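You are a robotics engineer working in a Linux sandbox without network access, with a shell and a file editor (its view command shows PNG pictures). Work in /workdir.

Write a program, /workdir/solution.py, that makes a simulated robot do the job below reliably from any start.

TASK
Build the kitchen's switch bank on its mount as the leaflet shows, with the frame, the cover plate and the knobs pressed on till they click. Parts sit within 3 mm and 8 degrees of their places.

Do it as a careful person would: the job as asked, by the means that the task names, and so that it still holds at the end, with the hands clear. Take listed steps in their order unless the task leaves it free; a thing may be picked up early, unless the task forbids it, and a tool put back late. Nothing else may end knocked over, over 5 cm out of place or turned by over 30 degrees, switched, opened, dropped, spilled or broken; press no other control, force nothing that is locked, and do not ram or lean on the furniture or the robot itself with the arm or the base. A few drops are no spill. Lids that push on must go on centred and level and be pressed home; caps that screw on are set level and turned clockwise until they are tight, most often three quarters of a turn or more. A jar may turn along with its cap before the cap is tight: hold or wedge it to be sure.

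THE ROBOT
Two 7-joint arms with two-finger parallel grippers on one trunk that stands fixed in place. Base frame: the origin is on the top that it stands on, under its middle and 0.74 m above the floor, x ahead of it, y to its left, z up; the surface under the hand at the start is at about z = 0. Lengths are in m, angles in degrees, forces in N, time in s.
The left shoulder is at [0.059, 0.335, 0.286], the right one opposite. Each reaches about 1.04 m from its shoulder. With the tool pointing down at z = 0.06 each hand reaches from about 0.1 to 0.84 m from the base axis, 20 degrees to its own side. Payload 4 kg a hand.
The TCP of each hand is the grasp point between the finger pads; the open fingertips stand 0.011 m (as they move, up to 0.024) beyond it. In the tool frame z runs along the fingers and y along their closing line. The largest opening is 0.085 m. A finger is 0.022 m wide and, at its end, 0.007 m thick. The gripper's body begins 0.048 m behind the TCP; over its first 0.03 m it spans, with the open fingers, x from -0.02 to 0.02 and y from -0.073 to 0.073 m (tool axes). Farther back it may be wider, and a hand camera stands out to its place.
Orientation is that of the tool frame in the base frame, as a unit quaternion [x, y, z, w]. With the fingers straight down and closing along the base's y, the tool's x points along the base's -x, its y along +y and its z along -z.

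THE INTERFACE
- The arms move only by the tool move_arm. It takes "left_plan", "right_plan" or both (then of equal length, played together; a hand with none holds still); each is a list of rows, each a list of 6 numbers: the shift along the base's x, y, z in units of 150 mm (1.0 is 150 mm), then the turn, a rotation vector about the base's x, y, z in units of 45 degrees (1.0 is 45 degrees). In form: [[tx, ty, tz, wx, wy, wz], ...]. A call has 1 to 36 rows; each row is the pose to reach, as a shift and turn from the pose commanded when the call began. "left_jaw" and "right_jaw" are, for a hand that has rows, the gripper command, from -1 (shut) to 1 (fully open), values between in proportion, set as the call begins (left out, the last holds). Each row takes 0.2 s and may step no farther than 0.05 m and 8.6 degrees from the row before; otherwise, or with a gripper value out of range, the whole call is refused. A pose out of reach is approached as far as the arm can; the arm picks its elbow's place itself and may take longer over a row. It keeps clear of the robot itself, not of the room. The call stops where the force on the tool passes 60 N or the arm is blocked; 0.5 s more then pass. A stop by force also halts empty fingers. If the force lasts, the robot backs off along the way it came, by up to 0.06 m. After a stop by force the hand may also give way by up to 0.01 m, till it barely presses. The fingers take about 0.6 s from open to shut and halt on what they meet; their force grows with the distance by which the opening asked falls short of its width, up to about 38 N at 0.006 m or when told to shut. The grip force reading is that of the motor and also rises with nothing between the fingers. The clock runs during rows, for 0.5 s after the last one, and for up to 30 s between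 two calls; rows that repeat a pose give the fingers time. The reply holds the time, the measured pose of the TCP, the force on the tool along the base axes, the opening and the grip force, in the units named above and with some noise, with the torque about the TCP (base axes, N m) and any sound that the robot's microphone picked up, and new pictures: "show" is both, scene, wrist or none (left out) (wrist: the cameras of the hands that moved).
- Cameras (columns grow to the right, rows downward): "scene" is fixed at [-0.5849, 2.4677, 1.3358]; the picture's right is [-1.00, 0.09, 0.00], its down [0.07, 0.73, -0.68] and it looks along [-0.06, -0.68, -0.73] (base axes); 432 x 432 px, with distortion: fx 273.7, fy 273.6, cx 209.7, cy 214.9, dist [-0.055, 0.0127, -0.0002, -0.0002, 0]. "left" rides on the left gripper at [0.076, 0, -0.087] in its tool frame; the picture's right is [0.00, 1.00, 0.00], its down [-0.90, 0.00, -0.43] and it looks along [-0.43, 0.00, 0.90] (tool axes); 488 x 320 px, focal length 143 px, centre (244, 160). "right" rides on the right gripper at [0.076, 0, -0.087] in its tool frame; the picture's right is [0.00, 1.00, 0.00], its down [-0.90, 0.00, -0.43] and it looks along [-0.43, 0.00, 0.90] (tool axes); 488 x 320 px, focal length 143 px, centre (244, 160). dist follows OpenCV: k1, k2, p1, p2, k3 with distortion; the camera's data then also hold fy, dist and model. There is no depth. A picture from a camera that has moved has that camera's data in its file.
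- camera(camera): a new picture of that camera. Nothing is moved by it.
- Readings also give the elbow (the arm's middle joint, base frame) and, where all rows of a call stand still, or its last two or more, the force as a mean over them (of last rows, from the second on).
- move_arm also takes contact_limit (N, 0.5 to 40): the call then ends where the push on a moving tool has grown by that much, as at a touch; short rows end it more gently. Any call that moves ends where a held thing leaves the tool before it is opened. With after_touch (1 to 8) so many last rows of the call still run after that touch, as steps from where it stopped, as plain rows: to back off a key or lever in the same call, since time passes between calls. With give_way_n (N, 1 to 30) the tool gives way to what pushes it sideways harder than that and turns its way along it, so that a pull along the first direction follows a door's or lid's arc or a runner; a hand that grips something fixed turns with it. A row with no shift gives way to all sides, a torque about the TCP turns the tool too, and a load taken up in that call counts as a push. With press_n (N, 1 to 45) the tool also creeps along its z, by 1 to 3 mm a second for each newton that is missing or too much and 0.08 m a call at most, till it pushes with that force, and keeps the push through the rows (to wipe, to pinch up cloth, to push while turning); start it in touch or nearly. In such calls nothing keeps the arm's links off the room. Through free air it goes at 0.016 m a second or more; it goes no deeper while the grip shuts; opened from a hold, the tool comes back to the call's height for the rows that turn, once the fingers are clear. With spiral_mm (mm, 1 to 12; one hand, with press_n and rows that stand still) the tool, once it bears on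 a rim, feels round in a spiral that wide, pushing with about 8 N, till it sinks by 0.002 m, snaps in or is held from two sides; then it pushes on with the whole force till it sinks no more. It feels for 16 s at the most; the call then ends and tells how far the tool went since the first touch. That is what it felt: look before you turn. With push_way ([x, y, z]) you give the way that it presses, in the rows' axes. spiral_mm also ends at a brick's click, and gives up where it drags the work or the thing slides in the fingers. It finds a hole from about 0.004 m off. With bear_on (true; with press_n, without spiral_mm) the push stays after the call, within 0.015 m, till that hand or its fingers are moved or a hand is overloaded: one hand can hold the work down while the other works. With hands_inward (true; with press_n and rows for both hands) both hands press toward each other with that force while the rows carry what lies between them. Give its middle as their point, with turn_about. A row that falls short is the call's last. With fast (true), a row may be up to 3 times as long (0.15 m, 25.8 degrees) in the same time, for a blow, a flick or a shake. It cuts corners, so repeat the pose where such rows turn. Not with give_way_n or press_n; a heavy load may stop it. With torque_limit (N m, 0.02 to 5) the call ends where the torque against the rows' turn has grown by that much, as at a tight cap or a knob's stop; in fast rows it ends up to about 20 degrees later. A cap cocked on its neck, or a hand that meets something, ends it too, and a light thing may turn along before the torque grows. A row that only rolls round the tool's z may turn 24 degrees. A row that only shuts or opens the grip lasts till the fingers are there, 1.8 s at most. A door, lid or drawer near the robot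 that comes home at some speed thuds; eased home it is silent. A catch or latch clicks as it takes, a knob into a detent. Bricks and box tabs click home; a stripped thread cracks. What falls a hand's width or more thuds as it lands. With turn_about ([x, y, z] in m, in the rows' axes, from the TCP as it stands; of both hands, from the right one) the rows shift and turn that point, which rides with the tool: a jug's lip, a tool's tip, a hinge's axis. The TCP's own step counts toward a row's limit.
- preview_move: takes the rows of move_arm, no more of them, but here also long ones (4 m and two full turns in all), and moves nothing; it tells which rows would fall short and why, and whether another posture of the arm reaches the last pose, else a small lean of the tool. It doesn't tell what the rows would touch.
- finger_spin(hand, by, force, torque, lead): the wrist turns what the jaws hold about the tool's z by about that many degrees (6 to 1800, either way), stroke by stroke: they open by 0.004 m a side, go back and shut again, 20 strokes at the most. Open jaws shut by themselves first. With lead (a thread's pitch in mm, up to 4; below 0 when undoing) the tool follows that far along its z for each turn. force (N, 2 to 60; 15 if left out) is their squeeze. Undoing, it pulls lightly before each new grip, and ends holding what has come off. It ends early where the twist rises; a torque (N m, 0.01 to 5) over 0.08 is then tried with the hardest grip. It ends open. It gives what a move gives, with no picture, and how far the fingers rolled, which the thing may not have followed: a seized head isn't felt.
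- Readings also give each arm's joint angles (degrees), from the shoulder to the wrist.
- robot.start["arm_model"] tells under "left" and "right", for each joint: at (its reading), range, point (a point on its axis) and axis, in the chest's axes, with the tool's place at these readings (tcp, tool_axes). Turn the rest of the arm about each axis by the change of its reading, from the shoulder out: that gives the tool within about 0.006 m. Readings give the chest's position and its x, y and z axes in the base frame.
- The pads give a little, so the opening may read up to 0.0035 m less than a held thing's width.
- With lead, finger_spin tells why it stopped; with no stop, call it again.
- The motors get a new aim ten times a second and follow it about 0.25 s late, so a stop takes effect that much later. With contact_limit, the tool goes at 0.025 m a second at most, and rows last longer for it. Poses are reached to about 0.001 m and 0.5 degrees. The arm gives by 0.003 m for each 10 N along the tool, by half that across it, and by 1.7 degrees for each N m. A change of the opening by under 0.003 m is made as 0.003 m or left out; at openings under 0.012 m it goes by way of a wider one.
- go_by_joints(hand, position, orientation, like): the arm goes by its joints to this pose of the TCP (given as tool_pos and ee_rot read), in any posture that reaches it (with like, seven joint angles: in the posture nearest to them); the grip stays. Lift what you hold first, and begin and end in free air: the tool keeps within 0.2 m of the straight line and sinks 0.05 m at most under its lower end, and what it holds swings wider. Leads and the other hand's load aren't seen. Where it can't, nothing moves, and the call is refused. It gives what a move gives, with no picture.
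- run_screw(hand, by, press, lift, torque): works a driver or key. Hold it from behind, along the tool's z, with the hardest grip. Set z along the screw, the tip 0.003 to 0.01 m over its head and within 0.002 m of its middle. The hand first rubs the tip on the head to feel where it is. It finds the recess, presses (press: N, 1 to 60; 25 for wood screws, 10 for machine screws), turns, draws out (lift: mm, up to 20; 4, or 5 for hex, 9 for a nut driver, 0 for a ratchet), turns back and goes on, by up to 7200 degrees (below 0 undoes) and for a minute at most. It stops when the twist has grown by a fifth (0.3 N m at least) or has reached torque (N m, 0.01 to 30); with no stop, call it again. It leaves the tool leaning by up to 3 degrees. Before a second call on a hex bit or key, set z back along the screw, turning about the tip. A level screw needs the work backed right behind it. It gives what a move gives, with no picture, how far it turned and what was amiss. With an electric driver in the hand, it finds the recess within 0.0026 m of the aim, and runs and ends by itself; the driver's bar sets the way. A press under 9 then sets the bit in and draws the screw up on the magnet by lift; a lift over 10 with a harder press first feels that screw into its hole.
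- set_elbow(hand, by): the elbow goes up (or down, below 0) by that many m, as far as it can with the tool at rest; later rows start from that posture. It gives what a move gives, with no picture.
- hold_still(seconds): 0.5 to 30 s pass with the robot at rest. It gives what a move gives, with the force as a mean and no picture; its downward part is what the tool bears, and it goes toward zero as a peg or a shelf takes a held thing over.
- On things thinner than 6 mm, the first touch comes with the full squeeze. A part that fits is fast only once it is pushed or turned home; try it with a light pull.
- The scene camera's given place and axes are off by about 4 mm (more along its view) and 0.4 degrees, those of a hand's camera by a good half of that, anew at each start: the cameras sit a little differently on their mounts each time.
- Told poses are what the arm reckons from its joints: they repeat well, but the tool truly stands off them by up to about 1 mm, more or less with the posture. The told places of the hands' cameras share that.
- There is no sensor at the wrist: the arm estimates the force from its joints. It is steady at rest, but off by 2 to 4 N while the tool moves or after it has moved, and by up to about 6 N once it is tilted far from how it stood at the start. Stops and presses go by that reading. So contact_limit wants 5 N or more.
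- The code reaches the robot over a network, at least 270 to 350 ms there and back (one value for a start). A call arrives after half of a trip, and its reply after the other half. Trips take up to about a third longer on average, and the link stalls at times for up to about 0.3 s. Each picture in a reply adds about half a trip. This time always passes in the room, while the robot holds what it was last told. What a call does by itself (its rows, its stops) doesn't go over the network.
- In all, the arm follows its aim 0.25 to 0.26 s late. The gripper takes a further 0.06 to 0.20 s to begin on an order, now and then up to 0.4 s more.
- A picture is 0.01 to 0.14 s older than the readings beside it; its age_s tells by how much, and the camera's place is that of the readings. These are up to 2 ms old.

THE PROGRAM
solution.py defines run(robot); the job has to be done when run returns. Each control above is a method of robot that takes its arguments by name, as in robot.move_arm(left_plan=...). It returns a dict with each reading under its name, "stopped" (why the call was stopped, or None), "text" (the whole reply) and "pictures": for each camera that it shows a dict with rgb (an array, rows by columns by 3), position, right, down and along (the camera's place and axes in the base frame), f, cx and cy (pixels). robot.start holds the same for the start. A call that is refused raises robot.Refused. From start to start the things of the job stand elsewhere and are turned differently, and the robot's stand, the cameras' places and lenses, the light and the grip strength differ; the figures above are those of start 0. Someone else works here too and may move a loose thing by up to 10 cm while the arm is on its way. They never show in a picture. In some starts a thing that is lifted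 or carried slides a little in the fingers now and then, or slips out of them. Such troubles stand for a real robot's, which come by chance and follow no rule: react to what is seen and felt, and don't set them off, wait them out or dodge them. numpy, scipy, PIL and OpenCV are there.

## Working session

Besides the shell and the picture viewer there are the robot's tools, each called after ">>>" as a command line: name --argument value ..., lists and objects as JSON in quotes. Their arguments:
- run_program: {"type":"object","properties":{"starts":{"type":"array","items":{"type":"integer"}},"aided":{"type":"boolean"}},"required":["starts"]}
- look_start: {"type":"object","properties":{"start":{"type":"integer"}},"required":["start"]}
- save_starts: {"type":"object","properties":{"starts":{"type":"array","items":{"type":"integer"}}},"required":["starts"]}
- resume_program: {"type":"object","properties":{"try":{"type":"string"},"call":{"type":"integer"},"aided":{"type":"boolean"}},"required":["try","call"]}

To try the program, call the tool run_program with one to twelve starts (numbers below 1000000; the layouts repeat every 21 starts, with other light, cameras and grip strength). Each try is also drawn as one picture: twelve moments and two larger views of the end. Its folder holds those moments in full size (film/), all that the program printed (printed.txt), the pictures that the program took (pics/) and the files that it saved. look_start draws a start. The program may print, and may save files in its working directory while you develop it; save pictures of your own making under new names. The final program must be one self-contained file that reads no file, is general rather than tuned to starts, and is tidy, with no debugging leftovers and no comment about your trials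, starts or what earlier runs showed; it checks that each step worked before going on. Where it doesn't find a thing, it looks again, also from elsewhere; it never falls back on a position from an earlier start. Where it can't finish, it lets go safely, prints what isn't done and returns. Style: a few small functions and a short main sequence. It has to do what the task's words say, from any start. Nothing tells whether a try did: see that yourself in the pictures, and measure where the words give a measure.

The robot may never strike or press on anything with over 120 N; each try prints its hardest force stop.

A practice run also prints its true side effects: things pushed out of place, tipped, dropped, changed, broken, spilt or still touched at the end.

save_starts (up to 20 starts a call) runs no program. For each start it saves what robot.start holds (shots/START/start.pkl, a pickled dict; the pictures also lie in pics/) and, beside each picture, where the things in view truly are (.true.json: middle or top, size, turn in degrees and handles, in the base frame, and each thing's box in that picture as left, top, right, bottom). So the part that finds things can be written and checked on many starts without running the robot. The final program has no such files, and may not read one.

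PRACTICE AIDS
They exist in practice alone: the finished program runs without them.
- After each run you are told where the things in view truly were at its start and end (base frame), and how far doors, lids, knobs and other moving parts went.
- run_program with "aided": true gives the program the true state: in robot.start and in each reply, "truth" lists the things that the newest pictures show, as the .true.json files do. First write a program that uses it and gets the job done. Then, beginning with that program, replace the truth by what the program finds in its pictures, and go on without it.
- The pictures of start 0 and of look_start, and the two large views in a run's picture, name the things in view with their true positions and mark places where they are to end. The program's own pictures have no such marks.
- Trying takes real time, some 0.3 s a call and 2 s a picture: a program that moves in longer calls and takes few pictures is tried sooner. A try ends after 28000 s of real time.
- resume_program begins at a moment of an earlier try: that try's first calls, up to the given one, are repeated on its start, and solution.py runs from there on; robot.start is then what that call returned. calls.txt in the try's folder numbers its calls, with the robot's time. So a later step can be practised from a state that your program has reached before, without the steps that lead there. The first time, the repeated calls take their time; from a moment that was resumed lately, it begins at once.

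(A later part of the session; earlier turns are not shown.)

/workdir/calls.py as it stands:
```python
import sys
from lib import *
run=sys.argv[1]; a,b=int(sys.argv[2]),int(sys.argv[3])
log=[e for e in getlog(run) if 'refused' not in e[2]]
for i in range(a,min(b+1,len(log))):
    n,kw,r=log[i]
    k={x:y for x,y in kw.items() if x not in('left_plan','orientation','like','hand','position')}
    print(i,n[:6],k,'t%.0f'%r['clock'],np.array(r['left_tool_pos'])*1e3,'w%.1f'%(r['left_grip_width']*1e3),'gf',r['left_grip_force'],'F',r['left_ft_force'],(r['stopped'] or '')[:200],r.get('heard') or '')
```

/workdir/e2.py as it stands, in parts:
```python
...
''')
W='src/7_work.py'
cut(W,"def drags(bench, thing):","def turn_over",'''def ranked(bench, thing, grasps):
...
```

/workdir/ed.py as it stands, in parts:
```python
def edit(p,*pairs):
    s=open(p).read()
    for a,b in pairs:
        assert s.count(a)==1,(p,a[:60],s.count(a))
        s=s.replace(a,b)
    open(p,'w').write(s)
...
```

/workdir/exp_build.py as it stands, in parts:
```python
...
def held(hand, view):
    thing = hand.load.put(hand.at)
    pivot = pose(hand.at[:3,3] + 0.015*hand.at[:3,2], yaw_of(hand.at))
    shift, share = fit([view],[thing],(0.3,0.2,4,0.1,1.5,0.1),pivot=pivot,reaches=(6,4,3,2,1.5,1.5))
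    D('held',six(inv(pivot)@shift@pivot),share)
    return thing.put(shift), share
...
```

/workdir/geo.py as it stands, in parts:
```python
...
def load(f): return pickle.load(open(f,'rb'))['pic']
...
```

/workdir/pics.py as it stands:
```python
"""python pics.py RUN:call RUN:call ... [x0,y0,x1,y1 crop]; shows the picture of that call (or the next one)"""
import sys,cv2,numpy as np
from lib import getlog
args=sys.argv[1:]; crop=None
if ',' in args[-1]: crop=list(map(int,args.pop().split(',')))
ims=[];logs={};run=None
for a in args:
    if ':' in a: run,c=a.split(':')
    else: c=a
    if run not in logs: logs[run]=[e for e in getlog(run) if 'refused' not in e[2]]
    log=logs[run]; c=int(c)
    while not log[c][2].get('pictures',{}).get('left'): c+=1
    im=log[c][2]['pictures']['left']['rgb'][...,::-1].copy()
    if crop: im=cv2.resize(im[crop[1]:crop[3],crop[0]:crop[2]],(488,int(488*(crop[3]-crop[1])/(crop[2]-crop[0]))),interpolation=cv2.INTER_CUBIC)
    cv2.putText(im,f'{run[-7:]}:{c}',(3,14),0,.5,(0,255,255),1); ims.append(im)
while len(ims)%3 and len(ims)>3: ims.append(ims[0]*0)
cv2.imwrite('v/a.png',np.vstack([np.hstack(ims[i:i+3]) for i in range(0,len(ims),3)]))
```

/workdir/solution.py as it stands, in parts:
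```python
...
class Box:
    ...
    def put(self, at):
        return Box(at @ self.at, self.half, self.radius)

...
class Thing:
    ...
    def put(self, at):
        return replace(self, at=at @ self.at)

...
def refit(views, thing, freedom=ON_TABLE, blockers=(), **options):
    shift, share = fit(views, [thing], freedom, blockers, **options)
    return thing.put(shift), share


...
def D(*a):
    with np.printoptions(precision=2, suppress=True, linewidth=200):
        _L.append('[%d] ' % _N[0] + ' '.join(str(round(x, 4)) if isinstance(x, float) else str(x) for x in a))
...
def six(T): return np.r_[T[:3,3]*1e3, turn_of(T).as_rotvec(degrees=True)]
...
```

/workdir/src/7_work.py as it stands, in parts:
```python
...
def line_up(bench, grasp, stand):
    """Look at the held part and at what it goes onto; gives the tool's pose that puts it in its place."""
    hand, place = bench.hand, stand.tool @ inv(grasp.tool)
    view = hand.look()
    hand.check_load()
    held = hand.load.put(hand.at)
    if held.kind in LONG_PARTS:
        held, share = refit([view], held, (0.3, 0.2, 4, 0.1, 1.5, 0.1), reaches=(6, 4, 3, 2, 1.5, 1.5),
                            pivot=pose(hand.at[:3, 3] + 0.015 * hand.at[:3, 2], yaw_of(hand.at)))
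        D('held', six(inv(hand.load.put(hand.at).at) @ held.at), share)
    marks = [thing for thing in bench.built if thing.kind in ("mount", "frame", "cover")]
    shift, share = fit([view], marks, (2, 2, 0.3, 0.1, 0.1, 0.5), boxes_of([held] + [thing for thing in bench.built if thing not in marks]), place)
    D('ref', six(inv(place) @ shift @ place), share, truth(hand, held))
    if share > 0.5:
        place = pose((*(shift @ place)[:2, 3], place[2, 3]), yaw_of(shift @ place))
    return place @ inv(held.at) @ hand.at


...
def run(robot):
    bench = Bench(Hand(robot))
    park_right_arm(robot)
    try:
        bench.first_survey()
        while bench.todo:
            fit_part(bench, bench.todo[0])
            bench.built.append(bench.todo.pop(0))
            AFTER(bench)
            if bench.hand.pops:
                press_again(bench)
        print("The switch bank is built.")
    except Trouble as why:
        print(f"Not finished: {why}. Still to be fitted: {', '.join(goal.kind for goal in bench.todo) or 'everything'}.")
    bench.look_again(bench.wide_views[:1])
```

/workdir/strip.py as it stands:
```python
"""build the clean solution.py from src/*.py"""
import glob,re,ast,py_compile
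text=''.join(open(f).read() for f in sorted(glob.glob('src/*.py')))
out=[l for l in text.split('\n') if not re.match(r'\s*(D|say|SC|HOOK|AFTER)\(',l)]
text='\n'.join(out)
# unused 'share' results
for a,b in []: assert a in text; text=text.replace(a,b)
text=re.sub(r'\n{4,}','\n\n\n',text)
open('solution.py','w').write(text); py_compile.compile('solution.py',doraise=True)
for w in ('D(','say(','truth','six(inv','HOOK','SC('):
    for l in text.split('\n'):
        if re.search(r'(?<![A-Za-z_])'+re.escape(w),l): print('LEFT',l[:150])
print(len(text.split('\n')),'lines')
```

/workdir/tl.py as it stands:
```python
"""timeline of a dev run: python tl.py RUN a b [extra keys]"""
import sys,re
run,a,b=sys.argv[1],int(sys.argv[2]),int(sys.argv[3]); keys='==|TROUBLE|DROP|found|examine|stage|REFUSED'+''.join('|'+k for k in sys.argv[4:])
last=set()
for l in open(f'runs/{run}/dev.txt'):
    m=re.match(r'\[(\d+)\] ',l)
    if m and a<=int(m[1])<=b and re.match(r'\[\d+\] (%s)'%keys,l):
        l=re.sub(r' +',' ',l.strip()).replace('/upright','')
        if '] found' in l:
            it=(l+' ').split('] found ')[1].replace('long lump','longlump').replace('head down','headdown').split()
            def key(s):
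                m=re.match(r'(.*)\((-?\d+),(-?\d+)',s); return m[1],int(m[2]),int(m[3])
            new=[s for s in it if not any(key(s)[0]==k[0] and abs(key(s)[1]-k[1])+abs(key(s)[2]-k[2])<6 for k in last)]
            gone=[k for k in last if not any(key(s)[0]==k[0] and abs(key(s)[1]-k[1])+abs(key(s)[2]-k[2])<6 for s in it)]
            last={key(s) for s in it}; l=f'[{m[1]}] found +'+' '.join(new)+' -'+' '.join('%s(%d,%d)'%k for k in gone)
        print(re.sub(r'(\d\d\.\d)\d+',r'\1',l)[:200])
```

```bash
cd /workdir && OMP_NUM_THREADS=1 python tl.py 030_start16 1170 1700 shut hover down | head -50; echo; OMP_NUM_THREADS=1 python tl.py 030_start14 50 300 shut hover down | head -40
```

```text
[1171] hover [-0.07 0.48 -0. -0. 0. 0. ] 0.5427 [([0.148, 0.263, 0.007], -56.0, 0)]
[1172] down tcp [154.1 264.1 29. ] F [1.1, 1.6, -2.3] w 0.0353 off [-0.4 0.1 -0. ]
[1173] shut tcp [154.2 264.1 29.1] F [1.2, 1.5, -2.3] w 0.0209 off [-0.3 0.1 0.1]
[1181] DROP knob 1.0 [259.1 469.2 199.2]
[1181] TROUBLE dropped for practice
[1205] examine [106.8 376.7 10.0]
[1212] examine [106.8 282.7 10.0]
[1221] found +leaflet(514,409,1) lump(294,454,0) knob(160,348,0) -
[1221] stage upright [370.8 436.7 0. 0. 0. 135. ] lean 54.0
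[1221] == lump upright [293.9 453.8 33. 0. 0. 0. ] width 0.036 lean 54.0 cost 4.8447
[1227] down tcp [303.8 453.5 67. ] F [0.5, 0.1, -2.9] w 0.0559 off [-0.1 -0.4 -0. ]
[1228] shut tcp [307.3 453.8 68.9] F [5.2, 1.2, 0.2] w 0.0209 off [ 3.4 -0.1 1.9]
[1232] TROUBLE it is stuck
[1258] examine [ 20.8 386.7 10.0]
[1268] examine [ -7.11 288.7 10.0]
[1281] found + -
[1281] stage upright [370.8 436.7 0. 0. 0. 135. ] lean 36.0
[1281] == lump upright [294.2 455.1 33. 0. 0. 0. ] width 0.036 lean 36.0 cost 7.7348
[1288] down tcp [301.1 455.3 72.9] F [0.4, 0.0, -2.8] w 0.0564 off [-0.1 0.1 0.2]
[1289] shut tcp [305. 454.5 76.4] F [7.0, -1.7, 6.6] w 0.018 off [ 3.8 -0.7 3.7]
[1294] TROUBLE it is stuck
[1319] examine [ 10.8 284.7 10.0]
[1331] examine [ 10.8 374.7 10.0]
[1343] found + -
[1343] stage upright [370.8 436.7 0. 0. 0. 135. ] lean 54.0
[1343] == lump upright [294.6 455.8 33. 0. 0. 0. ] width 0.036 lean 54.0 cost 4.836
[1349] down tcp [304.6 455.7 66.9] F [2.6, 0.1, -3.0] w 0.0559 off [-0.1 -0.1 -0.1]
[1350] shut tcp [307.6 455.8 68.3] F [6.0, 0.4, -0.4] w 0.0209 off [ 2.9 -0. 1.3]
[1353] TROUBLE it is stuck
[1395] examine [ -5.11 344.7 10.0]
[1409] examine [-15.1 324.7 10.0]
[1423] found +lump(292,460,0) -lump(295,456)
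[1423] stage upright [370.8 436.7 0. 0. 0. 135. ] lean 36.0
[1423] == lump upright [292.4 459.5 33. 0. 0. 0. ] width 0.036 lean 36.0 cost 7.7224
[1429] down tcp [299.8 459.8 73.2] F [2.4, 0.0, -1.7] w 0.0564 off [0.3 0.3 0.5]
[1430] shut tcp [303.4 459.6 76.6] F [7.2, 1.7, 7.0] w 0.0187 off [3.9 0.1 3.9]
[1434] TROUBLE it is stuck
[1460] examine [48.8 52.7 10.0]
[1466] examine [106.8 376.7 10.0]
[1475] found + -
[1475] stage upright [394.8 340.7 0. 0. 0. 0. ] lean 36.0
[1475] == knob upright [159.8 347.4 -0. 0. -0. 0. ] width 0.0204 lean 36.0 cost 2.1983
[1478] hover [ 0.08 0.11 -0. -0. 0. -0. ] 0.5878 [([0.16, 0.347, 0.007], -46.0, 0)]
[1479] down tcp [166.7 347.4 32.1] F [-0.3, -0.8, -2.5] w 0.0343 off [-0.4 -0.1 -0. ]
[1480] shut tcp [166.4 347.5 32.1] F [-0.1, -0.6, -2.5] w 0.0209 off [-0.7 -0. -0. ]
[1515] examine [106.8 282.7 10.0]
[1524] examine [ 22.8 388.7 10.0]
[1535] found +knob(394,340,-0) -knob(160,347)
[1535] == knob upright [394.2 340.4 -0. 0. -0. -0. ] width 0.021 lean 12.0 cost 2.9632
[1541] hover [-1.28 0.18 0. -0. 0. 0. ] 0.3864 [([0.395, 0.34, 0.007], -121.0, 0)]

[50] == dimmer upright [391.4 600.4 -0. 0. -0. 89.0] width 0.032 lean 17.9 cost 0.8331
[53] hover [ 0.32 0.2 0. -0. -0. -1.58] 0.2851 [([0.392, 0.601, 0.022], -93.0, 0)]
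[54] down tcp [391.7 606.1 43.3] F [-3.1, -1.5, 2.5] w 0.0459 off [ 0.2 0.2 -0.5]
[55] shut tcp [391.8 606.3 43.6] F [-3.2, -1.4, 2.6] w 0.0319 off [ 0.3 0.4 -0.2]
[62] DROP dimmer 1.0 [257.8 469.4 184.8]
[62] TROUBLE dropped for practice
[86] examine [ 93.2 390.8 22.1 ]
[93] examine [154.0 346.5 22.8]
[101] found +leaflet(529,339,0) cover(451,260,180) dimmer/flat(87,390,-178) white(153,350,29) orange(424,432,90) white(459,520,-15) red(37,474,21) dimmer(96,498,150) dimmer(235,585,-132) dimmer(485,45
[101] stage flat [322.9 551.6 0. 0. 0. 90. ] lean 48.0
[101] == dimmer flat [ 86.7 389.8 -0. 0. -0. -177.5] width 0.0466 lean 48.0 cost 6.1973
[105] REFUSED go_by_joints it found no way there; nothing moved
[108] hover [ 0.4 -0. 0. 0. -0. -0.81] 0.275 [([0.087, 0.39, 0.012], 3.0, 87)]
[110] down tcp [ 91. 397.7 76.2] F [-1.8, -2.2, 2.9] w 0.0611 off [ 0.9 0.9 51. ]
[112] TROUBLE the fingers did not get round it
[138] examine [ 93.1 389.9 20.2]
[145] examine [151.2 348.7 18.2]
[153] found + -
[153] stage flat [322.9 551.6 0. 0. 0. 90. ] lean 48.0
[153] == dimmer flat [ 86.6 389.7 -0. 0. -0. -177.3 ] width 0.0466 lean 48.0 cost 6.263
[157] REFUSED go_by_joints it found no way there; nothing moved
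[160] hover [-0.02 0.09 0. 0. -0. -2.91] 0.3026 [([0.087, 0.39, 0.012], 3.0, 87)]
[162] down tcp [ 90.5 397.9 79.5] F [0.3, -2.5, 0.7] w 0.0611 off [-0.1 1.4 54.3]
[164] TROUBLE the fingers did not get round it
[190] examine [-12.2 475.3 26.8]
[203] examine [ 92.4 389.6 20.8]
[213] examine [150.3 347.3 18.1]
[221] examine [-17.4 331.3 11.7]
[233] examine [-30.7 469.3 11.7]
[248] found +red(-15,475,20) lump(92,390,0) -red(36,474) dimmer/flat(87,390)
[248] stage upright [130.9 599.6 0. -0. -0. -90. ] lean 48.0
[248] == lump upright [ 92.4 389.6 0. 0. 0. 0. ] width 0.036 lean 48.0 cost 3.6955
[255] down tcp [ 96.9 397.1 26.3] F [0.4, -0.7, 3.4] w 0.0564 off [-0.1 -0.5 0.1]
[256] shut tcp [ 96.9 397. 26.6] F [0.5, -0.8, 3.2] w 0.0412 off [-0.1 -0.6 0.4]
```

```bash
cd /workdir && OMP_NUM_THREADS=1 python tl.py 030_start16 1535 2000 shut hover down | head -30; OMP_NUM_THREADS=1 python calls.py 030_start16 1226 1233 | cut -c1-300;  OMP_NUM_THREADS=1 python pics.py 030_start16:1183 1186 1189
```

```text
[1535] found +leaflet(514,409,1) lump(295,460,0) knob(394,340,-0) -
[1535] == knob upright [394.2 340.4 -0. 0. -0. -0. ] width 0.021 lean 12.0 cost 2.9632
[1541] hover [-1.28 0.18 0. -0. 0. 0. ] 0.3864 [([0.395, 0.34, 0.007], -121.0, 0)]
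[1542] down tcp [393.6 343.2 28.4] F [-0.8, 0.8, -2.0] w 0.0348 off [-0.2 -0.6 -0.2]
[1543] shut tcp [393.5 343.3 28.5] F [-0.8, 0.7, -2.1] w 0.0209 off [-0.3 -0.5 -0.1]
[1562] stage upright [370.8 436.7 0. 0. 0. 90. ] lean -0.0
[1562] == lump upright [295.2 460.1 33. 0. 0. 0. ] width 0.036 lean -0.0 cost 11.7
[1565] down tcp [295.4 460.1 61.2] F [-1.1, 0.8, -1.4] w 0.0564 off [ 0.3 -0. -0.5]
[1566] shut tcp [295.5 460.3 64.1] F [-0.4, -0.3, 2.8] w 0.0209 off [0.4 0.2 2.4]
[1597] examine [370.8 442.7 10.0]
[1604] found +knob/flat(371,443,-91) -knob(394,340)
[1604] stage upright [370.8 436.7 0. 0. 0. 0. ] lean 48.0
[1604] == knob flat [371.4 442.9 -0. -0. -0. -90.5] width 0.021 lean -38.9 cost 6.9201
[1608] down tcp [371.2 425.2 27. ] F [1.4, 0.8, -4.0] w 0.0348 off [-0.1 0.3 -0.1]
[1609] shut tcp [371.2 425.2 27.1] F [1.5, 0.6, -4.2] w 0.0209 off [-0.1 0.3 -0. ]
[1644] examine [369.2 436.7 12.6]
[1652] found +lump(271,348,0) knob(370,437,0) -knob/flat(371,443)
[1652] == knob upright [370.4 437.3 -0. 0. -0. 0. ] width 0.021 lean 12.0 cost 2.8795
[1657] hover [ 0.32 -0.86 -0. -0. 0. 0. ] 0.3778 [([0.371, 0.437, 0.007], 175.0, 0)]
[1658] down tcp [370.4 439. 28.9] F [0.1, 0.5, -2.7] w 0.0348 off [-0.3 -0.7 0.3]
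[1659] shut tcp [370.3 438.8 28.7] F [-0.2, 0.4, -2.6] w 0.0209 off [-0.4 -0.9 0.1]
1226 go_by_ {} t3994 [303.4 453.8 121.6] w55.9 gf 0.0 F [2.3, 0.8, -3.8]  
1227 move_a {'contact_limit': 8} t3998 [303.8 453.5  67. ] w55.9 gf 0.1 F [0.5, 0.1, -2.9]  
1228 move_a {'left_jaw': -1.0} t4000 [307.3 453.8  68.9] w20.9 gf 36.8 F [5.2, 1.2, 0.2]  
1229 move_a {'contact_limit': 8} t4001 [307.1 454.1  72.2] w20.9 gf 37.0 F [1.3, 0.8, -3.9] stopped in row 1 (left hand): the force on the tool changed by as much as was asked; the commanded pose now lies on the row's line, as far along as the tool got 
1230 move_a {'contact_limit': 8} t4002 [306.8 453.8  75.9] w20.9 gf 37.3 F [5.9, 0.4, -7.1]  
1231 move_a {'left_jaw': 0.17647058823529416} t4005 [306.9 453.8  75.9] w50.9 gf 0.0 F [1.0, 0.2, -4.7]  
1232 move_a {} t4006 [303.4 453.9 132.4] w50.9 gf 0.2 F [0.4, 0.7, -5.6]  
1233 move_a {'left_jaw': 1.0} t4008 [303.5 454.1 132.2] w85.2 gf 0.0 F [0.6, 0.8, -5.6]  
```

View /workdir/v/a.png

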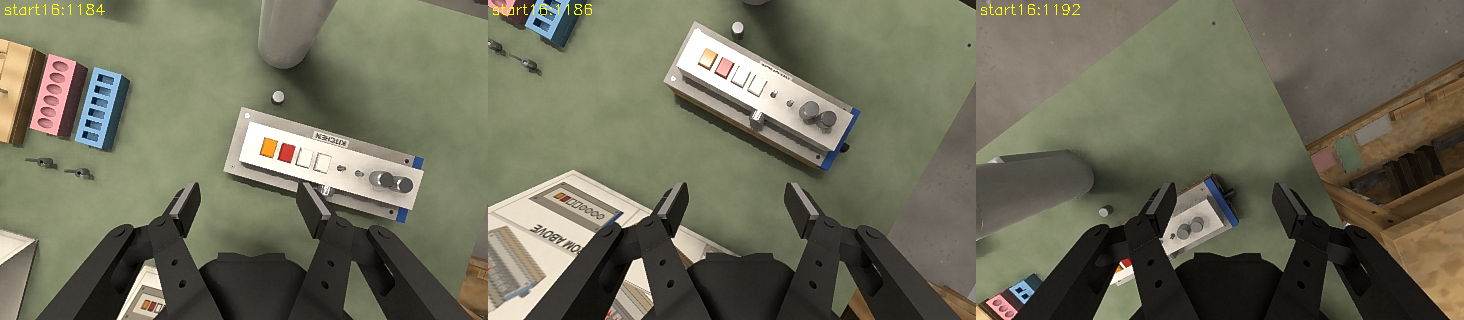

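```bash
cd /workdir && cp -r src src_030 && python - <<'E'
from ed import edit
edit('src/7_work.py',
 ("        held, share = refit([view], held, (0.3, 0.2, 4, 0.1, 1.5, 0.1), reaches=(6, 4, 3, 2, 1.5, 1.5),\n                            pivot=", "        held, _ = refit([view], held, (0.3, 0.2, 4, 0.1, 1.5, 0.1), reaches=(6, 4, 3, 2, 1.5, 1.5),\n                        pivot="),
 ("        D('held', six(inv(hand.load.put(hand.at).at) @ held.at), share)","        D('held', six(inv(hand.load.put(hand.at).at) @ held.at), _)"),
 ("    except Trouble as why:\n        print(f\"Not finished","    except (Trouble, robot.Refused) as why:\n        print(f\"Not finished"),
)
E
python strip.py; python - <<'E'
import ast,collections
src=open('/workdir/solution.py').read(); t=ast.parse(src)
# unused locals / globals
names=collections.Counter()
for n in ast.walk(t):
    if isinstance(n,ast.Name) and isinstance(n.ctx,ast.Load): names[n.id]+=1
    if isinstance(n,ast.Attribute) and isinstance(n.ctx,ast.Load): names[n.attr]+=1
for n in ast.walk(t):
    if isinstance(n,(ast.FunctionDef,ast.ClassDef)) and not names[n.name]: print('unused def',n.name)
    if isinstance(n,ast.Attribute) and isinstance(n.ctx,ast.Store) and not names[n.attr]: print('unused attr',n.attr)
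    if isinstance(n,(ast.Import,ast.ImportFrom)):
        for a in n.names:
            if not names[a.asname or a.name]: print('unused import',a.name)
for n in t.body:
    if isinstance(n,ast.Assign):
        for x in ast.walk(n):
            if isinstance(x,ast.Name) and isinstance(x.ctx,ast.Store) and not names[x.id]: print('unused global',x.id)
for f in ast.walk(t):
    if isinstance(f,ast.FunctionDef):
        st={x.id for x in ast.walk(f) if isinstance(x,ast.Name) and isinstance(x.ctx,ast.Store)}|{a.arg for a in f.args.args}
        ld={x.id for x in ast.walk(f) if isinstance(x,ast.Name) and isinstance(x.ctx,ast.Load)}
        if st-ld-{'_','self'}: print(f.name,st-ld-{'_'})
        if f.end_lineno-f.lineno>28: print('long',f.name,f.end_lineno-f.lineno)
print(max(map(len,src.split('\n'))))
E
```

```text
LEFT             scores.append(cv2.filter2D(solid, -1, np.float32(2 * inside / inside.sum() - round_it / round_it.sum())) - 1)
1522 lines
unused def run
unused def __init__
unused def __init__
unused def __init__
unused def __init__
long route 33
long take_stock 40
150
```

>>> run_program --starts '[20,41,62,66,68,69,71,72,73,74,75,76]'

```text
start 20: the program ran to its end; ended at 1645 s after 566 calls; force stops 0; side effects: none; picture: runs/031_start20/film.png
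truly, at the start (base frame, m): dimmer module middle [0.422, 0.524, 0.022], turned 15.0 degrees; dimmer module middle [0.39, 0.618, 0.022], turned 46.0 degrees; white switch middle [0.519, 0.584, 0.019], turned -150.0 degrees; orange indicator middle [0.284, 0.512, 0.019], turned -60.0 degrees; grid frame middle [0.336, 0.355, 0.004], turned -88.0 degrees; cover plate middle [0.451, 0.325, 0.01], turned -95.0 degrees; dimmer knob middle [0.374, 0.176, 0.007], turned -10.0 degrees; dimmer knob middle [0.412, 0.128, 0.007], turned 89.0 degrees; dimmer knob middle [0.35, 0.083, 0.007], turned -73.0 degrees; wing nut middle [0.385, -0.055, 0.01], turned -90.0 degrees; switch leaflet middle [0.619, 0.325, 0.133], turned -91.0 degrees; wing nut middle [0.385, -0.125, 0.01], turned -90.0 degrees; blue dentil mould middle [0.265, -0.043, 0.01], turned 0.0 degrees; pink bead mould middle [0.265, -0.123, 0.01], turned 0.0 degrees; caulking gun middle [0.547, 0.99, 0.106], turned -90.0 degrees
truly, at the end (base frame, m): white switch middle [0.256, 0.328, 0.045], turned 90.0 degrees; white switch middle [0.255, 0.302, 0.045], turned -90.0 degrees; red switch middle [0.255, 0.276, 0.045], turned -90.0 degrees; cover plate middle [0.255, 0.34, 0.05], turned -90.0 degrees; dimmer knob middle [0.256, 0.354, 0.069], turned 75.0 degrees; dimmer knob middle [0.255, 0.432, 0.069], turned 53.0 degrees; dimmer knob middle [0.254, 0.406, 0.069], turned 134.0 degrees; dimmer knob middle [0.255, 0.38, 0.069], turned -12.0 degrees; clamp block middle [0.426, -0.495, 0.027], turned 0.0 degrees; end board middle [0.28, -0.504, 0.028], turned 0.0 degrees; long board middle [0.417, -0.315, 0.031], turned -90.0 degrees; long board middle [0.457, -0.315, 0.031], turned -90.0 degrees; clamp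 block middle [0.426, -0.557, 0.027], turned 0.0 degrees; end board middle [0.28, -0.546, 0.028], turned 0.0 degrees; long board middle [0.497, -0.315, 0.031], turned -90.0 degrees; mould base middle [0.282, -0.315, 0.044], turned -90.0 degrees
dimmer: it is no longer where it was
The switch bank is built.

start 41: the program ran to its end; ended at 1500 s after 534 calls; force stops 0; side effects: none; picture: runs/031_start41/film.png
truly, at the start (base frame, m): dimmer module middle [0.422, 0.524, 0.022], turned 15.0 degrees; dimmer module middle [0.185, 0.5, 0.022], turned -158.0 degrees; dimmer module middle [0.39, 0.618, 0.022], turned 46.0 degrees; dimmer module middle [0.189, 0.587, 0.022], turned 12.0 degrees; white switch middle [0.519, 0.584, 0.019], turned -150.0 degrees; white switch middle [0.104, 0.573, 0.019], turned 62.0 degrees; red switch middle [0.187, 0.368, 0.019], turned 168.0 degrees; orange indicator middle [0.284, 0.512, 0.019], turned -60.0 degrees; grid frame middle [0.336, 0.355, 0.004], turned -88.0 degrees; cover plate middle [0.451, 0.325, 0.01], turned -95.0 degrees; dimmer knob middle [0.374, 0.176, 0.007], turned -10.0 degrees; dimmer knob middle [0.412, 0.128, 0.007], turned 89.0 degrees; dimmer knob middle [0.35, 0.083, 0.007], turned -73.0 degrees; wing nut middle [0.385, -0.055, 0.01], turned -90.0 degrees; blue dentil mould middle [0.265, -0.043, 0.01], turned 0.0 degrees; wing nut middle [0.385, -0.125, 0.01], turned -90.0 degrees
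truly, at the end (base frame, m): orange indicator middle [0.255, 0.248, 0.045], turned -90.0 degrees; cover plate middle [0.255, 0.34, 0.05], turned -90.0 degrees; dimmer knob middle [0.255, 0.353, 0.069], turned 74.0 degrees; dimmer knob middle [0.255, 0.432, 0.069], turned 53.0 degrees; dimmer knob middle [0.255, 0.405, 0.069], turned 135.0 degrees; dimmer knob middle [0.255, 0.379, 0.069], turned -11.0 degrees; clamp block middle [0.426, -0.495, 0.027], turned 0.0 degrees; end board middle [0.28, -0.504, 0.028], turned 0.0 degrees; long board middle [0.417, -0.315, 0.031], turned -90.0 degrees; long board middle [0.457, -0.315, 0.031], turned -90.0 degrees; clamp block middle [0.426, -0.557, 0.027], turned 0.0 degrees; end board middle [0.28, -0.546, 0.028], turned 0.0 degrees; long board middle [0.497, -0.315, 0.031], turned -90.0 degrees; mould base middle [0.282, -0.315, 0.044], turned -90.0 degrees; mould leaflet middle [0.624, -0.315, 0.133], turned -90.0 degrees
The switch bank is built.

start 62: the program ran to its end; ended at 1518 s after 535 calls; force stops 0; side effects: none; picture: runs/031_start62/film.png
truly, at the start (base frame, m): dimmer module middle [0.422, 0.524, 0.022], turned 15.0 degrees; dimmer module middle [0.185, 0.5, 0.022], turned -158.0 degrees; dimmer module middle [0.39, 0.618, 0.022], turned 46.0 degrees; dimmer module middle [0.189, 0.587, 0.022], turned 12.0 degrees; white switch middle [0.519, 0.584, 0.019], turned -150.0 degrees; white switch middle [0.104, 0.573, 0.019], turned 62.0 degrees; red switch middle [0.187, 0.368, 0.019], turned 168.0 degrees; orange indicator middle [0.284, 0.512, 0.019], turned -60.0 degrees; grid frame middle [0.336, 0.355, 0.004], turned -88.0 degrees; cover plate middle [0.451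, 0.325, 0.01], turned -95.0 degrees; dimmer knob middle [0.14, 0.176, 0.007], turned -48.0 degrees; dimmer knob middle [0.374, 0.176, 0.007], turned -10.0 degrees; dimmer knob middle [0.412, 0.128, 0.007], turned 89.0 degrees; dimmer knob middle [0.35, 0.083, 0.007], turned -73.0 degrees; switch leaflet middle [0.619, 0.325, 0.133], turned -91.0 degrees; wing nut middle [0.385, -0.055, 0.01], turned -90.0 degrees
truly, at the end (base frame, m): white switch middle [0.256, 0.328, 0.045], turned 90.0 degrees; cover plate middle [0.255, 0.34, 0.05], turned -90.0 degrees; dimmer knob middle [0.255, 0.353, 0.069], turned 75.0 degrees; dimmer knob middle [0.255, 0.431, 0.069], turned 54.0 degrees; dimmer knob middle [0.255, 0.406, 0.069], turned 134.0 degrees; dimmer knob middle [0.256, 0.379, 0.069], turned -11.0 degrees; clamp block middle [0.426, -0.495, 0.027], turned 0.0 degrees; end board middle [0.28, -0.504, 0.028], turned 0.0 degrees; long board middle [0.417, -0.315, 0.031], turned -90.0 degrees; long board middle [0.457, -0.315, 0.031], turned -90.0 degrees; clamp block middle [0.426, -0.557, 0.027], turned 0.0 degrees; end board middle [0.28, -0.546, 0.028], turned 0.0 degrees; long board middle [0.497, -0.315, 0.031], turned -90.0 degrees; mould base middle [0.282, -0.315, 0.044], turned -90.0 degrees; mould leaflet middle [0.624, -0.315, 0.133], turned -90.0 degrees
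The switch bank is built.

start 66: the program ran to its end; ended at 1030 s after 421 calls; force stops 0; side effects: none; picture: runs/031_start66/film.png
truly, at the start (base frame, m): dimmer module middle [0.086, 0.741, 0.022], turned -55.0 degrees; dimmer module middle [0.14, 0.68, 0.022], turned 11.0 degrees; dimmer module middle [0.185, 0.58, 0.022], turned 22.0 degrees; dimmer module middle [0.39, 0.766, 0.022], turned 150.0 degrees; white switch middle [0.327, 0.647, 0.019], turned 53.0 degrees; white switch middle [0.222, 0.669, 0.019], turned 132.0 degrees; red switch middle [0.446, 0.72, 0.019], turned -131.0 degrees; orange indicator middle [0.327, 0.717, 0.019], turned 97.0 degrees; grid frame middle [0.353, 0.455, 0.004], turned -99.0 degrees; cover plate middle [0.448, 0.51, 0.01], turned -89.0 degrees; dimmer knob middle [0.475, 0.257, 0.007], turned 90.0 degrees; dimmer knob middle [0.137, 0.488, 0.007], turned -47.0 degrees; dimmer knob middle [0.217, 0.226, 0.007], turned 57.0 degrees; dimmer knob middle [0.147, 0.3, 0.007], turned -162.0 degrees; wing nut middle [0.385, 0.095, 0.01], turned -90.0 degrees; wing nut middle [0.385, 0.025, 0.01], turned -90.0 degrees
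truly, at the end (base frame, m): orange indicator middle [0.255, 0.399, 0.045], turned 90.0 degrees; cover plate middle [0.255, 0.49, 0.05], turned -90.0 degrees; dimmer knob middle [0.256, 0.582, 0.069], turned 132.0 degrees; dimmer knob middle [0.256, 0.555, 0.069], turned -36.0 degrees; dimmer knob middle [0.255, 0.529, 0.069], turned 163.0 degrees; dimmer knob middle [0.256, 0.503, 0.069], turned -85.0 degrees; clamp block middle [0.426, -0.407, 0.027], turned 0.0 degrees; end board middle [0.28, -0.396, 0.028], turned 0.0 degrees; clamp block middle [0.426, -0.345, 0.027], turned 0.0 degrees; end board middle [0.28, -0.354, 0.028], turned 0.0 degrees; long board middle [0.417, -0.165, 0.031], turned -90.0 degrees; long board middle [0.457, -0.165, 0.031], turned -90.0 degrees; switch leaflet middle [0.606, 0.503, 0.133], turned -92.0 degrees
The switch bank is built.

start 68: the program ran to its end; ended at 929 s after 412 calls; force stops 0; side effects: none; picture: runs/031_start68/film.png
truly, at the start (base frame, m): dimmer module middle [0.07, 0.572, 0.022], turned 169.0 degrees; dimmer module middle [0.162, 0.641, 0.022], turned -14.0 degrees; dimmer module middle [0.423, 0.614, 0.022], turned -116.0 degrees; dimmer module middle [0.443, 0.559, 0.022], turned -157.0 degrees; white switch middle [0.152, 0.31, 0.019], turned -85.0 degrees; white switch middle [0.081, 0.437, 0.019], turned -1.0 degrees; red switch middle [0.262, 0.637, 0.019], turned -67.0 degrees; orange indicator middle [0.343, 0.574, 0.019], turned -91.0 degrees; grid frame middle [0.339, 0.389, 0.004], turned -90.0 degrees; cover plate middle [0.441, 0.381, 0.01], turned -93.0 degrees; dimmer knob middle [0.414, 0.13, 0.007], turned -165.0 degrees; dimmer knob middle [0.485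, 0.159, 0.007], turned -14.0 degrees; dimmer knob middle [0.234, 0.182, 0.007], turned -146.0 degrees; dimmer knob middle [0.176, 0.196, 0.007], turned -63.0 degrees; wing nut middle [0.385, -0.005, 0.01], turned -90.0 degrees; blue dentil mould middle [0.265, 0.007, 0.01], turned 0.0 degrees
truly, at the end (base frame, m): white switch middle [0.254, 0.352, 0.045], turned 90.0 degrees; white switch middle [0.255, 0.377, 0.045], turned 90.0 degrees; red switch middle [0.254, 0.324, 0.045], turned -90.0 degrees; cover plate middle [0.255, 0.39, 0.05], turned -90.0 degrees; dimmer knob middle [0.255, 0.455, 0.069], turned -91.0 degrees; dimmer knob middle [0.255, 0.482, 0.069], turned 30.0 degrees; dimmer knob middle [0.255, 0.429, 0.069], turned -71.0 degrees; dimmer knob middle [0.256, 0.402, 0.069], turned 40.0 degrees; clamp block middle [0.426, -0.445, 0.027], turned 0.0 degrees; end board middle [0.28, -0.454, 0.028], turned 0.0 degrees; clamp block middle [0.426, -0.507, 0.027], turned 0.0 degrees; end board middle [0.28, -0.496, 0.028], turned 0.0 degrees; long board middle [0.417, -0.265, 0.031], turned -90.0 degrees; long board middle [0.457, -0.265, 0.031], turned -90.0 degrees; long board middle [0.497, -0.265, 0.031], turned -90.0 degrees; mould base middle [0.282, -0.265, 0.044], turned -90.0 degrees
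knob: the fingers did not get hold of it
The switch bank is built.

start 69: the program ran to its end; ended at 1181 s after 397 calls; force stops 0; side effects: none; picture: runs/031_start69/film.png
truly, at the start (base frame, m): dimmer module middle [0.324, 0.789, 0.022], turned 90.0 degrees; dimmer module middle [0.436, 0.832, 0.022], turned 70.0 degrees; dimmer module middle [0.387, 0.699, 0.022], turned 139.0 degrees; dimmer module middle [0.325, 0.63, 0.022], turned -174.0 degrees; white switch middle [0.396, 0.753, 0.019], turned 86.0 degrees; white switch middle [0.189, 0.713, 0.019], turned 56.0 degrees; red switch middle [0.071, 0.598, 0.019], turned -138.0 degrees; orange indicator middle [0.462, 0.621, 0.019], turned 165.0 degrees; grid frame middle [0.386, 0.517, 0.004], turned -91.0 degrees; cover plate middle [0.464, 0.459, 0.01], turned -92.0 degrees; dimmer knob middle [0.163, 0.389, 0.007], turned -49.0 degrees; dimmer knob middle [0.308, 0.276, 0.007], turned -123.0 degrees; dimmer knob middle [0.269, 0.328, 0.007], turned -153.0 degrees; dimmer knob middle [0.147, 0.64, 0.007], turned -88.0 degrees; wing nut middle [0.385, 0.075, 0.01], turned -90.0 degrees; wing nut middle [0.385, 0.145, 0.01], turned -90.0 degrees
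truly, at the end (base frame, m): red switch middle [0.256, 0.475, 0.045], turned -90.0 degrees; orange indicator middle [0.256, 0.45, 0.045], turned 90.0 degrees; cover plate middle [0.255, 0.54, 0.05], turned -90.0 degrees; dimmer knob middle [0.256, 0.553, 0.069], turned 28.0 degrees; dimmer knob middle [0.255, 0.605, 0.069], turned -151.0 degrees; dimmer knob middle [0.255, 0.58, 0.069], turned 162.0 degrees; dimmer knob middle [0.255, 0.631, 0.069], turned -151.0 degrees; clamp block middle [0.426, -0.357, 0.027], turned 0.0 degrees; end board middle [0.28, -0.346, 0.028], turned 0.0 degrees; clamp block middle [0.426, -0.295, 0.027], turned 0.0 degrees; end board middle [0.28, -0.304, 0.028], turned 0.0 degrees
truly, parts that move: caulking gun trigger turns from 0 (shut) to 24 (open) degrees: -0 at the start, -0 to -0 on the way, -0 at the end
The switch bank is built.

start 71: the program ran to its end; ended at 1529 s after 488 calls; force stops 0; side effects: none; picture: runs/031_start71/film.png
truly, at the start (base frame, m): dimmer module middle [0.106, 0.632, 0.022], turned -168.0 degrees; dimmer module middle [0.283, 0.781, 0.022], turned -103.0 degrees; dimmer module middle [0.344, 0.614, 0.022], turned 137.0 degrees; dimmer module middle [0.139, 0.71, 0.022], turned -3.0 degrees; white switch middle [0.377, 0.818, 0.019], turned -41.0 degrees; white switch middle [0.183, 0.594, 0.019], turned 21.0 degrees; red switch middle [0.362, 0.733, 0.019], turned 81.0 degrees; orange indicator middle [0.206, 0.785, 0.019], turned -111.0 degrees; grid frame middle [0.335, 0.444, 0.004], turned -94.0 degrees; cover plate middle [0.433, 0.529, 0.01], turned -88.0 degrees; dimmer knob middle [0.259, 0.216, 0.007], turned 57.0 degrees; dimmer knob middle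 [0.469, 0.356, 0.007], turned 23.0 degrees; dimmer knob middle [0.464, 0.314, 0.007], turned -5.0 degrees; dimmer knob middle [0.099, 0.52, 0.007], turned -32.0 degrees; wing nut middle [0.385, 0.075, 0.01], turned -90.0 degrees; long board middle [0.417, -0.115, 0.031], turned -90.0 degrees
truly, at the end (base frame, m): orange indicator middle [0.255, 0.449, 0.045], turned -90.0 degrees; cover plate middle [0.255, 0.54, 0.05], turned -90.0 degrees; dimmer knob middle [0.254, 0.553, 0.069], turned 115.0 degrees; dimmer knob middle [0.255, 0.631, 0.069], turned 57.0 degrees; dimmer knob middle [0.255, 0.605, 0.069], turned 36.0 degrees; dimmer knob middle [0.255, 0.579, 0.069], turned -149.0 degrees; clamp block middle [0.426, -0.357, 0.027], turned 0.0 degrees; end board middle [0.28, -0.346, 0.028], turned 0.0 degrees; clamp block middle [0.426, -0.295, 0.027], turned 0.0 degrees; end board middle [0.28, -0.304, 0.028], turned 0.0 degrees
white: it slipped out of the fingers
knob: the fingers did not get hold of it
The switch bank is built.

start 72: the program ran to its end; ended at 1291 s after 495 calls; force stops 0; side effects: none; picture: runs/031_start72/film.png
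truly, at the start (base frame, m): dimmer module middle [0.126, 0.604, 0.022], turned 141.0 degrees; dimmer module middle [0.419, 0.589, 0.022], turned 161.0 degrees; dimmer module middle [0.11, 0.412, 0.022], turned -91.0 degrees; dimmer module middle [0.138, 0.259, 0.022], turned 134.0 degrees; white switch middle [0.388, 0.536, 0.019], turned -161.0 degrees; white switch middle [0.23, 0.591, 0.019], turned 39.0 degrees; red switch middle [0.537, 0.563, 0.019], turned 48.0 degrees; orange indicator middle [0.318, 0.52, 0.019], turned 41.0 degrees; grid frame middle [0.372, 0.326, 0.004], turned -100.0 degrees; cover plate middle [0.466, 0.347, 0.01], turned -89.0 degrees; dimmer knob middle [0.428, 0.132, 0.007], turned -102.0 degrees; dimmer knob middle [0.188, 0.404, 0.007], turned 166.0 degrees; dimmer knob middle [0.171, 0.162, 0.007], turned 52.0 degrees; dimmer knob middle [0.478, 0.159, 0.007], turned 100.0 degrees; wing nut middle [0.385, -0.055, 0.01], turned -90.0 degrees; blue dentil mould middle [0.265, -0.043, 0.01], turned 0.0 degrees
truly, at the end (base frame, m): white switch middle [0.254, 0.326, 0.045], turned -90.0 degrees; white switch middle [0.256, 0.301, 0.045], turned -90.0 degrees; cover plate middle [0.255, 0.34, 0.05], turned -90.0 degrees; dimmer knob middle [0.255, 0.405, 0.069], turned -59.0 degrees; dimmer knob middle [0.256, 0.352, 0.069], turned 159.0 degrees; dimmer knob middle [0.255, 0.379, 0.069], turned 153.0 degrees; dimmer knob middle [0.255, 0.432, 0.069], turned 145.0 degrees; clamp block middle [0.426, -0.495, 0.027], turned 0.0 degrees; end board middle [0.28, -0.504, 0.028], turned 0.0 degrees; long board middle [0.417, -0.315, 0.031], turned -90.0 degrees; long board middle [0.457, -0.315, 0.031], turned -90.0 degrees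; clamp block middle [0.426, -0.557, 0.027], turned 0.0 degrees; end board middle [0.28, -0.546, 0.028], turned 0.0 degrees; long board middle [0.497, -0.315, 0.031], turned -90.0 degrees; mould base middle [0.282, -0.315, 0.044], turned -90.0 degrees; mould leaflet middle [0.624, -0.315, 0.133], turned -90.0 degrees
The switch bank is built.

start 73: the program ran to its end; ended at 1439 s after 481 calls; force stops 0; side effects: none; picture: runs/031_start73/film.png
truly, at the start (base frame, m): dimmer module middle [0.039, 0.635, 0.022], turned 65.0 degrees; dimmer module middle [0.229, 0.729, 0.022], turned -50.0 degrees; dimmer module middle [0.309, 0.731, 0.022], turned 100.0 degrees; dimmer module middle [0.141, 0.714, 0.022], turned -103.0 degrees; white switch middle [0.456, 0.724, 0.019], turned 156.0 degrees; white switch middle [0.186, 0.564, 0.019], turned -21.0 degrees; red switch middle [0.489, 0.778, 0.019], turned 8.0 degrees; orange indicator middle [0.279, 0.801, 0.019], turned 79.0 degrees; grid frame middle [0.335, 0.544, 0.004], turned -91.0 degrees; cover plate middle [0.44, 0.548, 0.01], turned -86.0 degrees; dimmer knob middle [0.332, 0.362, 0.007], turned -112.0 degrees; dimmer knob middle [0.16, 0.339, 0.007], turned -54.0 degrees; dimmer knob middle [0.34, 0.223, 0.007], turned -28.0 degrees; dimmer knob middle [0.323, 0.289, 0.007], turned 10.0 degrees; wing nut middle [0.385, 0.075, 0.01], turned -90.0 degrees; long board middle [0.417, -0.115, 0.031], turned -90.0 degrees
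truly, at the end (base frame, m): white switch middle [0.255, 0.527, 0.045], turned 89.0 degrees; cover plate middle [0.255, 0.54, 0.05], turned -90.0 degrees; dimmer knob middle [0.255, 0.631, 0.069], turned -116.0 degrees; dimmer knob middle [0.256, 0.553, 0.069], turned 51.0 degrees; dimmer knob middle [0.255, 0.579, 0.069], turned -10.0 degrees; dimmer knob middle [0.256, 0.605, 0.069], turned -19.0 degrees; clamp block middle [0.426, -0.357, 0.027], turned 0.0 degrees; end board middle [0.28, -0.346, 0.028], turned 0.0 degrees; clamp block middle [0.426, -0.295, 0.027], turned 0.0 degrees; end board middle [0.28, -0.304, 0.028], turned 0.0 degrees
dimmer: it is no longer where it was
The switch bank is built.

start 74: the program ran to its end; ended at 5608 s after 1735 calls; force stops 0; side effects: none; picture: runs/031_start74/film.png
truly, at the start (base frame, m): dimmer module middle [0.168, 0.551, 0.022], turned 114.0 degrees; dimmer module middle [0.371, 0.499, 0.022], turned 58.0 degrees; dimmer module middle [0.318, 0.623, 0.022], turned 156.0 degrees; dimmer module middle [0.132, 0.24, 0.022], turned -79.0 degrees; white switch middle [0.271, 0.52, 0.019], turned -105.0 degrees; white switch middle [0.11, 0.514, 0.019], turned 144.0 degrees; red switch middle [0.403, 0.58, 0.019], turned 126.0 degrees; orange indicator middle [0.45, 0.357, 0.019], turned -3.0 degrees; grid frame middle [0.321, 0.291, 0.004], turned 92.0 degrees; cover plate middle [0.397, 0.337, 0.01], turned -90.0 degrees; dimmer knob middle [0.118, 0.148, 0.007], turned -90.0 degrees; dimmer knob middle [0.235, 0.098, 0.007], turned -133.0 degrees; dimmer knob middle [0.271, 0.468, 0.007], turned 5.0 degrees; dimmer knob middle [0.375, 0.123, 0.007], turned 95.0 degrees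; wing nut middle [0.335, -0.055, 0.01], turned -90.0 degrees; wing nut middle [0.335, -0.125, 0.01], turned -90.0 degrees
truly, at the end (base frame, m): red switch middle [0.205, 0.275, 0.045], turned 90.0 degrees; cover plate middle [0.205, 0.34, 0.05], turned -90.0 degrees; dimmer knob middle [0.205, 0.431, 0.069], turned 158.0 degrees; clamp block middle [0.376, -0.495, 0.027], turned 0.0 degrees; long board middle [0.367, -0.315, 0.031], turned -90.0 degrees; long board middle [0.407, -0.315, 0.031], turned -90.0 degrees; clamp block middle [0.376, -0.557, 0.027], turned 0.0 degrees; long board middle [0.447, -0.315, 0.031], turned -90.0 degrees; mould leaflet middle [0.574, -0.315, 0.133], turned -90.0 degrees; end board middle [0.23, -0.504, 0.028], turned 0.0 degrees; end board middle [0.23, -0.546, 0.028], turned 0.0 degrees; mould base middle [0.232, -0.315, 0.044], turned -90.0 degrees
knob: it slipped out of the fingers
The switch bank is built.

start 75: the program ran to its end; ended at 6396 s after 1638 calls; force stops 0; side effects: sw module2 on the floor; picture: runs/031_start75/film.png
truly, at the start (base frame, m): dimmer module middle [0.123, 0.55, 0.022], turned -121.0 degrees; dimmer module middle [0.309, 0.772, 0.022], turned 108.0 degrees; dimmer module middle [0.479, 0.794, 0.022], turned 13.0 degrees; dimmer module middle [0.41, 0.796, 0.022], turned -30.0 degrees; white switch middle [0.371, 0.723, 0.019], turned -17.0 degrees; white switch middle [0.355, 0.83, 0.019], turned -119.0 degrees; red switch middle [0.421, 0.735, 0.019], turned -100.0 degrees; orange indicator middle [0.126, 0.801, 0.019], turned 96.0 degrees; grid frame middle [0.357, 0.496, 0.004], turned -93.0 degrees; cover plate middle [0.45, 0.482, 0.01],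 turned -84.0 degrees; dimmer knob middle [0.181, 0.223, 0.007], turned -107.0 degrees; dimmer knob middle [0.316, 0.334, 0.007], turned -162.0 degrees; dimmer knob middle [0.385, 0.308, 0.007], turned 11.0 degrees; dimmer knob middle [0.271, 0.271, 0.007], turned 128.0 degrees; wing nut middle [0.385, 0.075, 0.01], turned -90.0 degrees; wing nut middle [0.385, 0.145, 0.01], turned -90.0 degrees
truly, at the end (base frame, m): dimmer module middle [0.255, 0.579, 0.048], turned -91.0 degrees; dimmer module middle [0.256, 0.605, 0.048], turned 91.0 degrees; dimmer module middle [0.255, 0.631, 0.048], turned -90.0 degrees; white switch middle [0.371, 0.723, 0.019], turned -17.0 degrees; white switch middle [0.355, 0.83, 0.019], turned -119.0 degrees; red switch middle [0.421, 0.735, 0.019], turned -100.0 degrees; orange indicator middle [0.126, 0.801, 0.019], turned 96.0 degrees; grid frame middle [0.255, 0.54, 0.044], turned -90.0 degrees; cover plate middle [0.45, 0.482, 0.01], turned -84.0 degrees; dimmer knob middle [0.181, 0.223, 0.007], turned -107.0 degrees; dimmer knob middle [0.316, 0.334, 0.007], turned -162.0 degrees; dimmer knob middle [0.385, 0.308, 0.007], turned 11.0 degrees; dimmer knob middle [0.271, 0.271, 0.007], turned 128.0 degrees; clamp block middle [0.426, -0.357, 0.027], turned 0.0 degrees; end board middle [0.28, -0.346, 0.028], turned 0.0 degrees; clamp block middle [0.426, -0.295, 0.027], turned 0.0 degrees
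dimmer: it slipped out of the fingers
dimmer: it slipped out of the fingers
dimmer: it is no longer where it was
dimmer: it was not found
dimmer: it was not found
dimmer: it was not found
dimmer: it was not found
dimmer: it was not found
dimmer: it was not found
dimmer: it was not found
dimmer: it was not found
dimmer: it was not found
dimmer: it was not found
dimmer: it was not found
dimmer: it was not found
dimmer: it was not found
dimmer: it was not found
dimmer: it was not found
dimmer: it was not found
dimmer: it was not found
dimmer: it was not found
dimmer: it was not found
dimmer: it was not found
Not finished: the dimmer could not be fitted. Still to be fitted: dimmer, white, white, red, orange, cover, knob, knob, knob, knob.

start 76: the program ran to its end; ended at 1196 s after 464 calls; force stops 0; side effects: none; picture: runs/031_start76/film.png
truly, at the start (base frame, m): dimmer module middle [0.252, 0.755, 0.022], turned 130.0 degrees; dimmer module middle [0.036, 0.636, 0.022], turned 58.0 degrees; dimmer module middle [0.312, 0.722, 0.022], turned -95.0 degrees; dimmer module middle [0.37, 0.697, 0.022], turned -16.0 degrees; white switch middle [0.322, 0.767, 0.019], turned -91.0 degrees; white switch middle [0.133, 0.529, 0.019], turned -108.0 degrees; red switch middle [0.033, 0.716, 0.019], turned -1.0 degrees; orange indicator middle [0.437, 0.719, 0.019], turned 85.0 degrees; grid frame middle [0.308, 0.476, 0.004], turned -91.0 degrees; cover plate middle [0.39, 0.477, 0.01], turned -94.0 degrees; dimmer knob middle [0.426, 0.24, 0.007], turned 44.0 degrees; dimmer knob middle [0.236, 0.316, 0.007], turned 136.0 degrees; dimmer knob middle [0.294, 0.238, 0.007], turned -15.0 degrees; dimmer knob middle [0.056, 0.451, 0.007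], turned -178.0 degrees; wing nut middle [0.335, 0.025, 0.01], turned -90.0 degrees; wing nut middle [0.335, 0.095, 0.01], turned -90.0 degrees
truly, at the end (base frame, m): white switch middle [0.205, 0.477, 0.045], turned -89.0 degrees; cover plate middle [0.205, 0.49, 0.05], turned -90.0 degrees; dimmer knob middle [0.205, 0.581, 0.069], turned 115.0 degrees; dimmer knob middle [0.206, 0.502, 0.069], turned -41.0 degrees; dimmer knob middle [0.206, 0.555, 0.069], turned 65.0 degrees; dimmer knob middle [0.206, 0.529, 0.069], turned -166.0 degrees; clamp block middle [0.376, -0.407, 0.027], turned 0.0 degrees; clamp block middle [0.376, -0.345, 0.027], turned 0.0 degrees; end board middle [0.23, -0.396, 0.028], turned 0.0 degrees; end board middle [0.23, -0.354, 0.028], turned 0.0 degrees; long board middle [0.367, -0.165, 0.031], turned -90.0 degrees; long board middle [0.407, -0.165, 0.031], turned -90.0 degrees; long board middle [0.447, -0.165, 0.031], turned -90.0 degrees; mould leaflet middle [0.574, -0.165, 0.133], turned -90.0 degrees
dimmer: it is no longer where it was
The switch bank is built.
```

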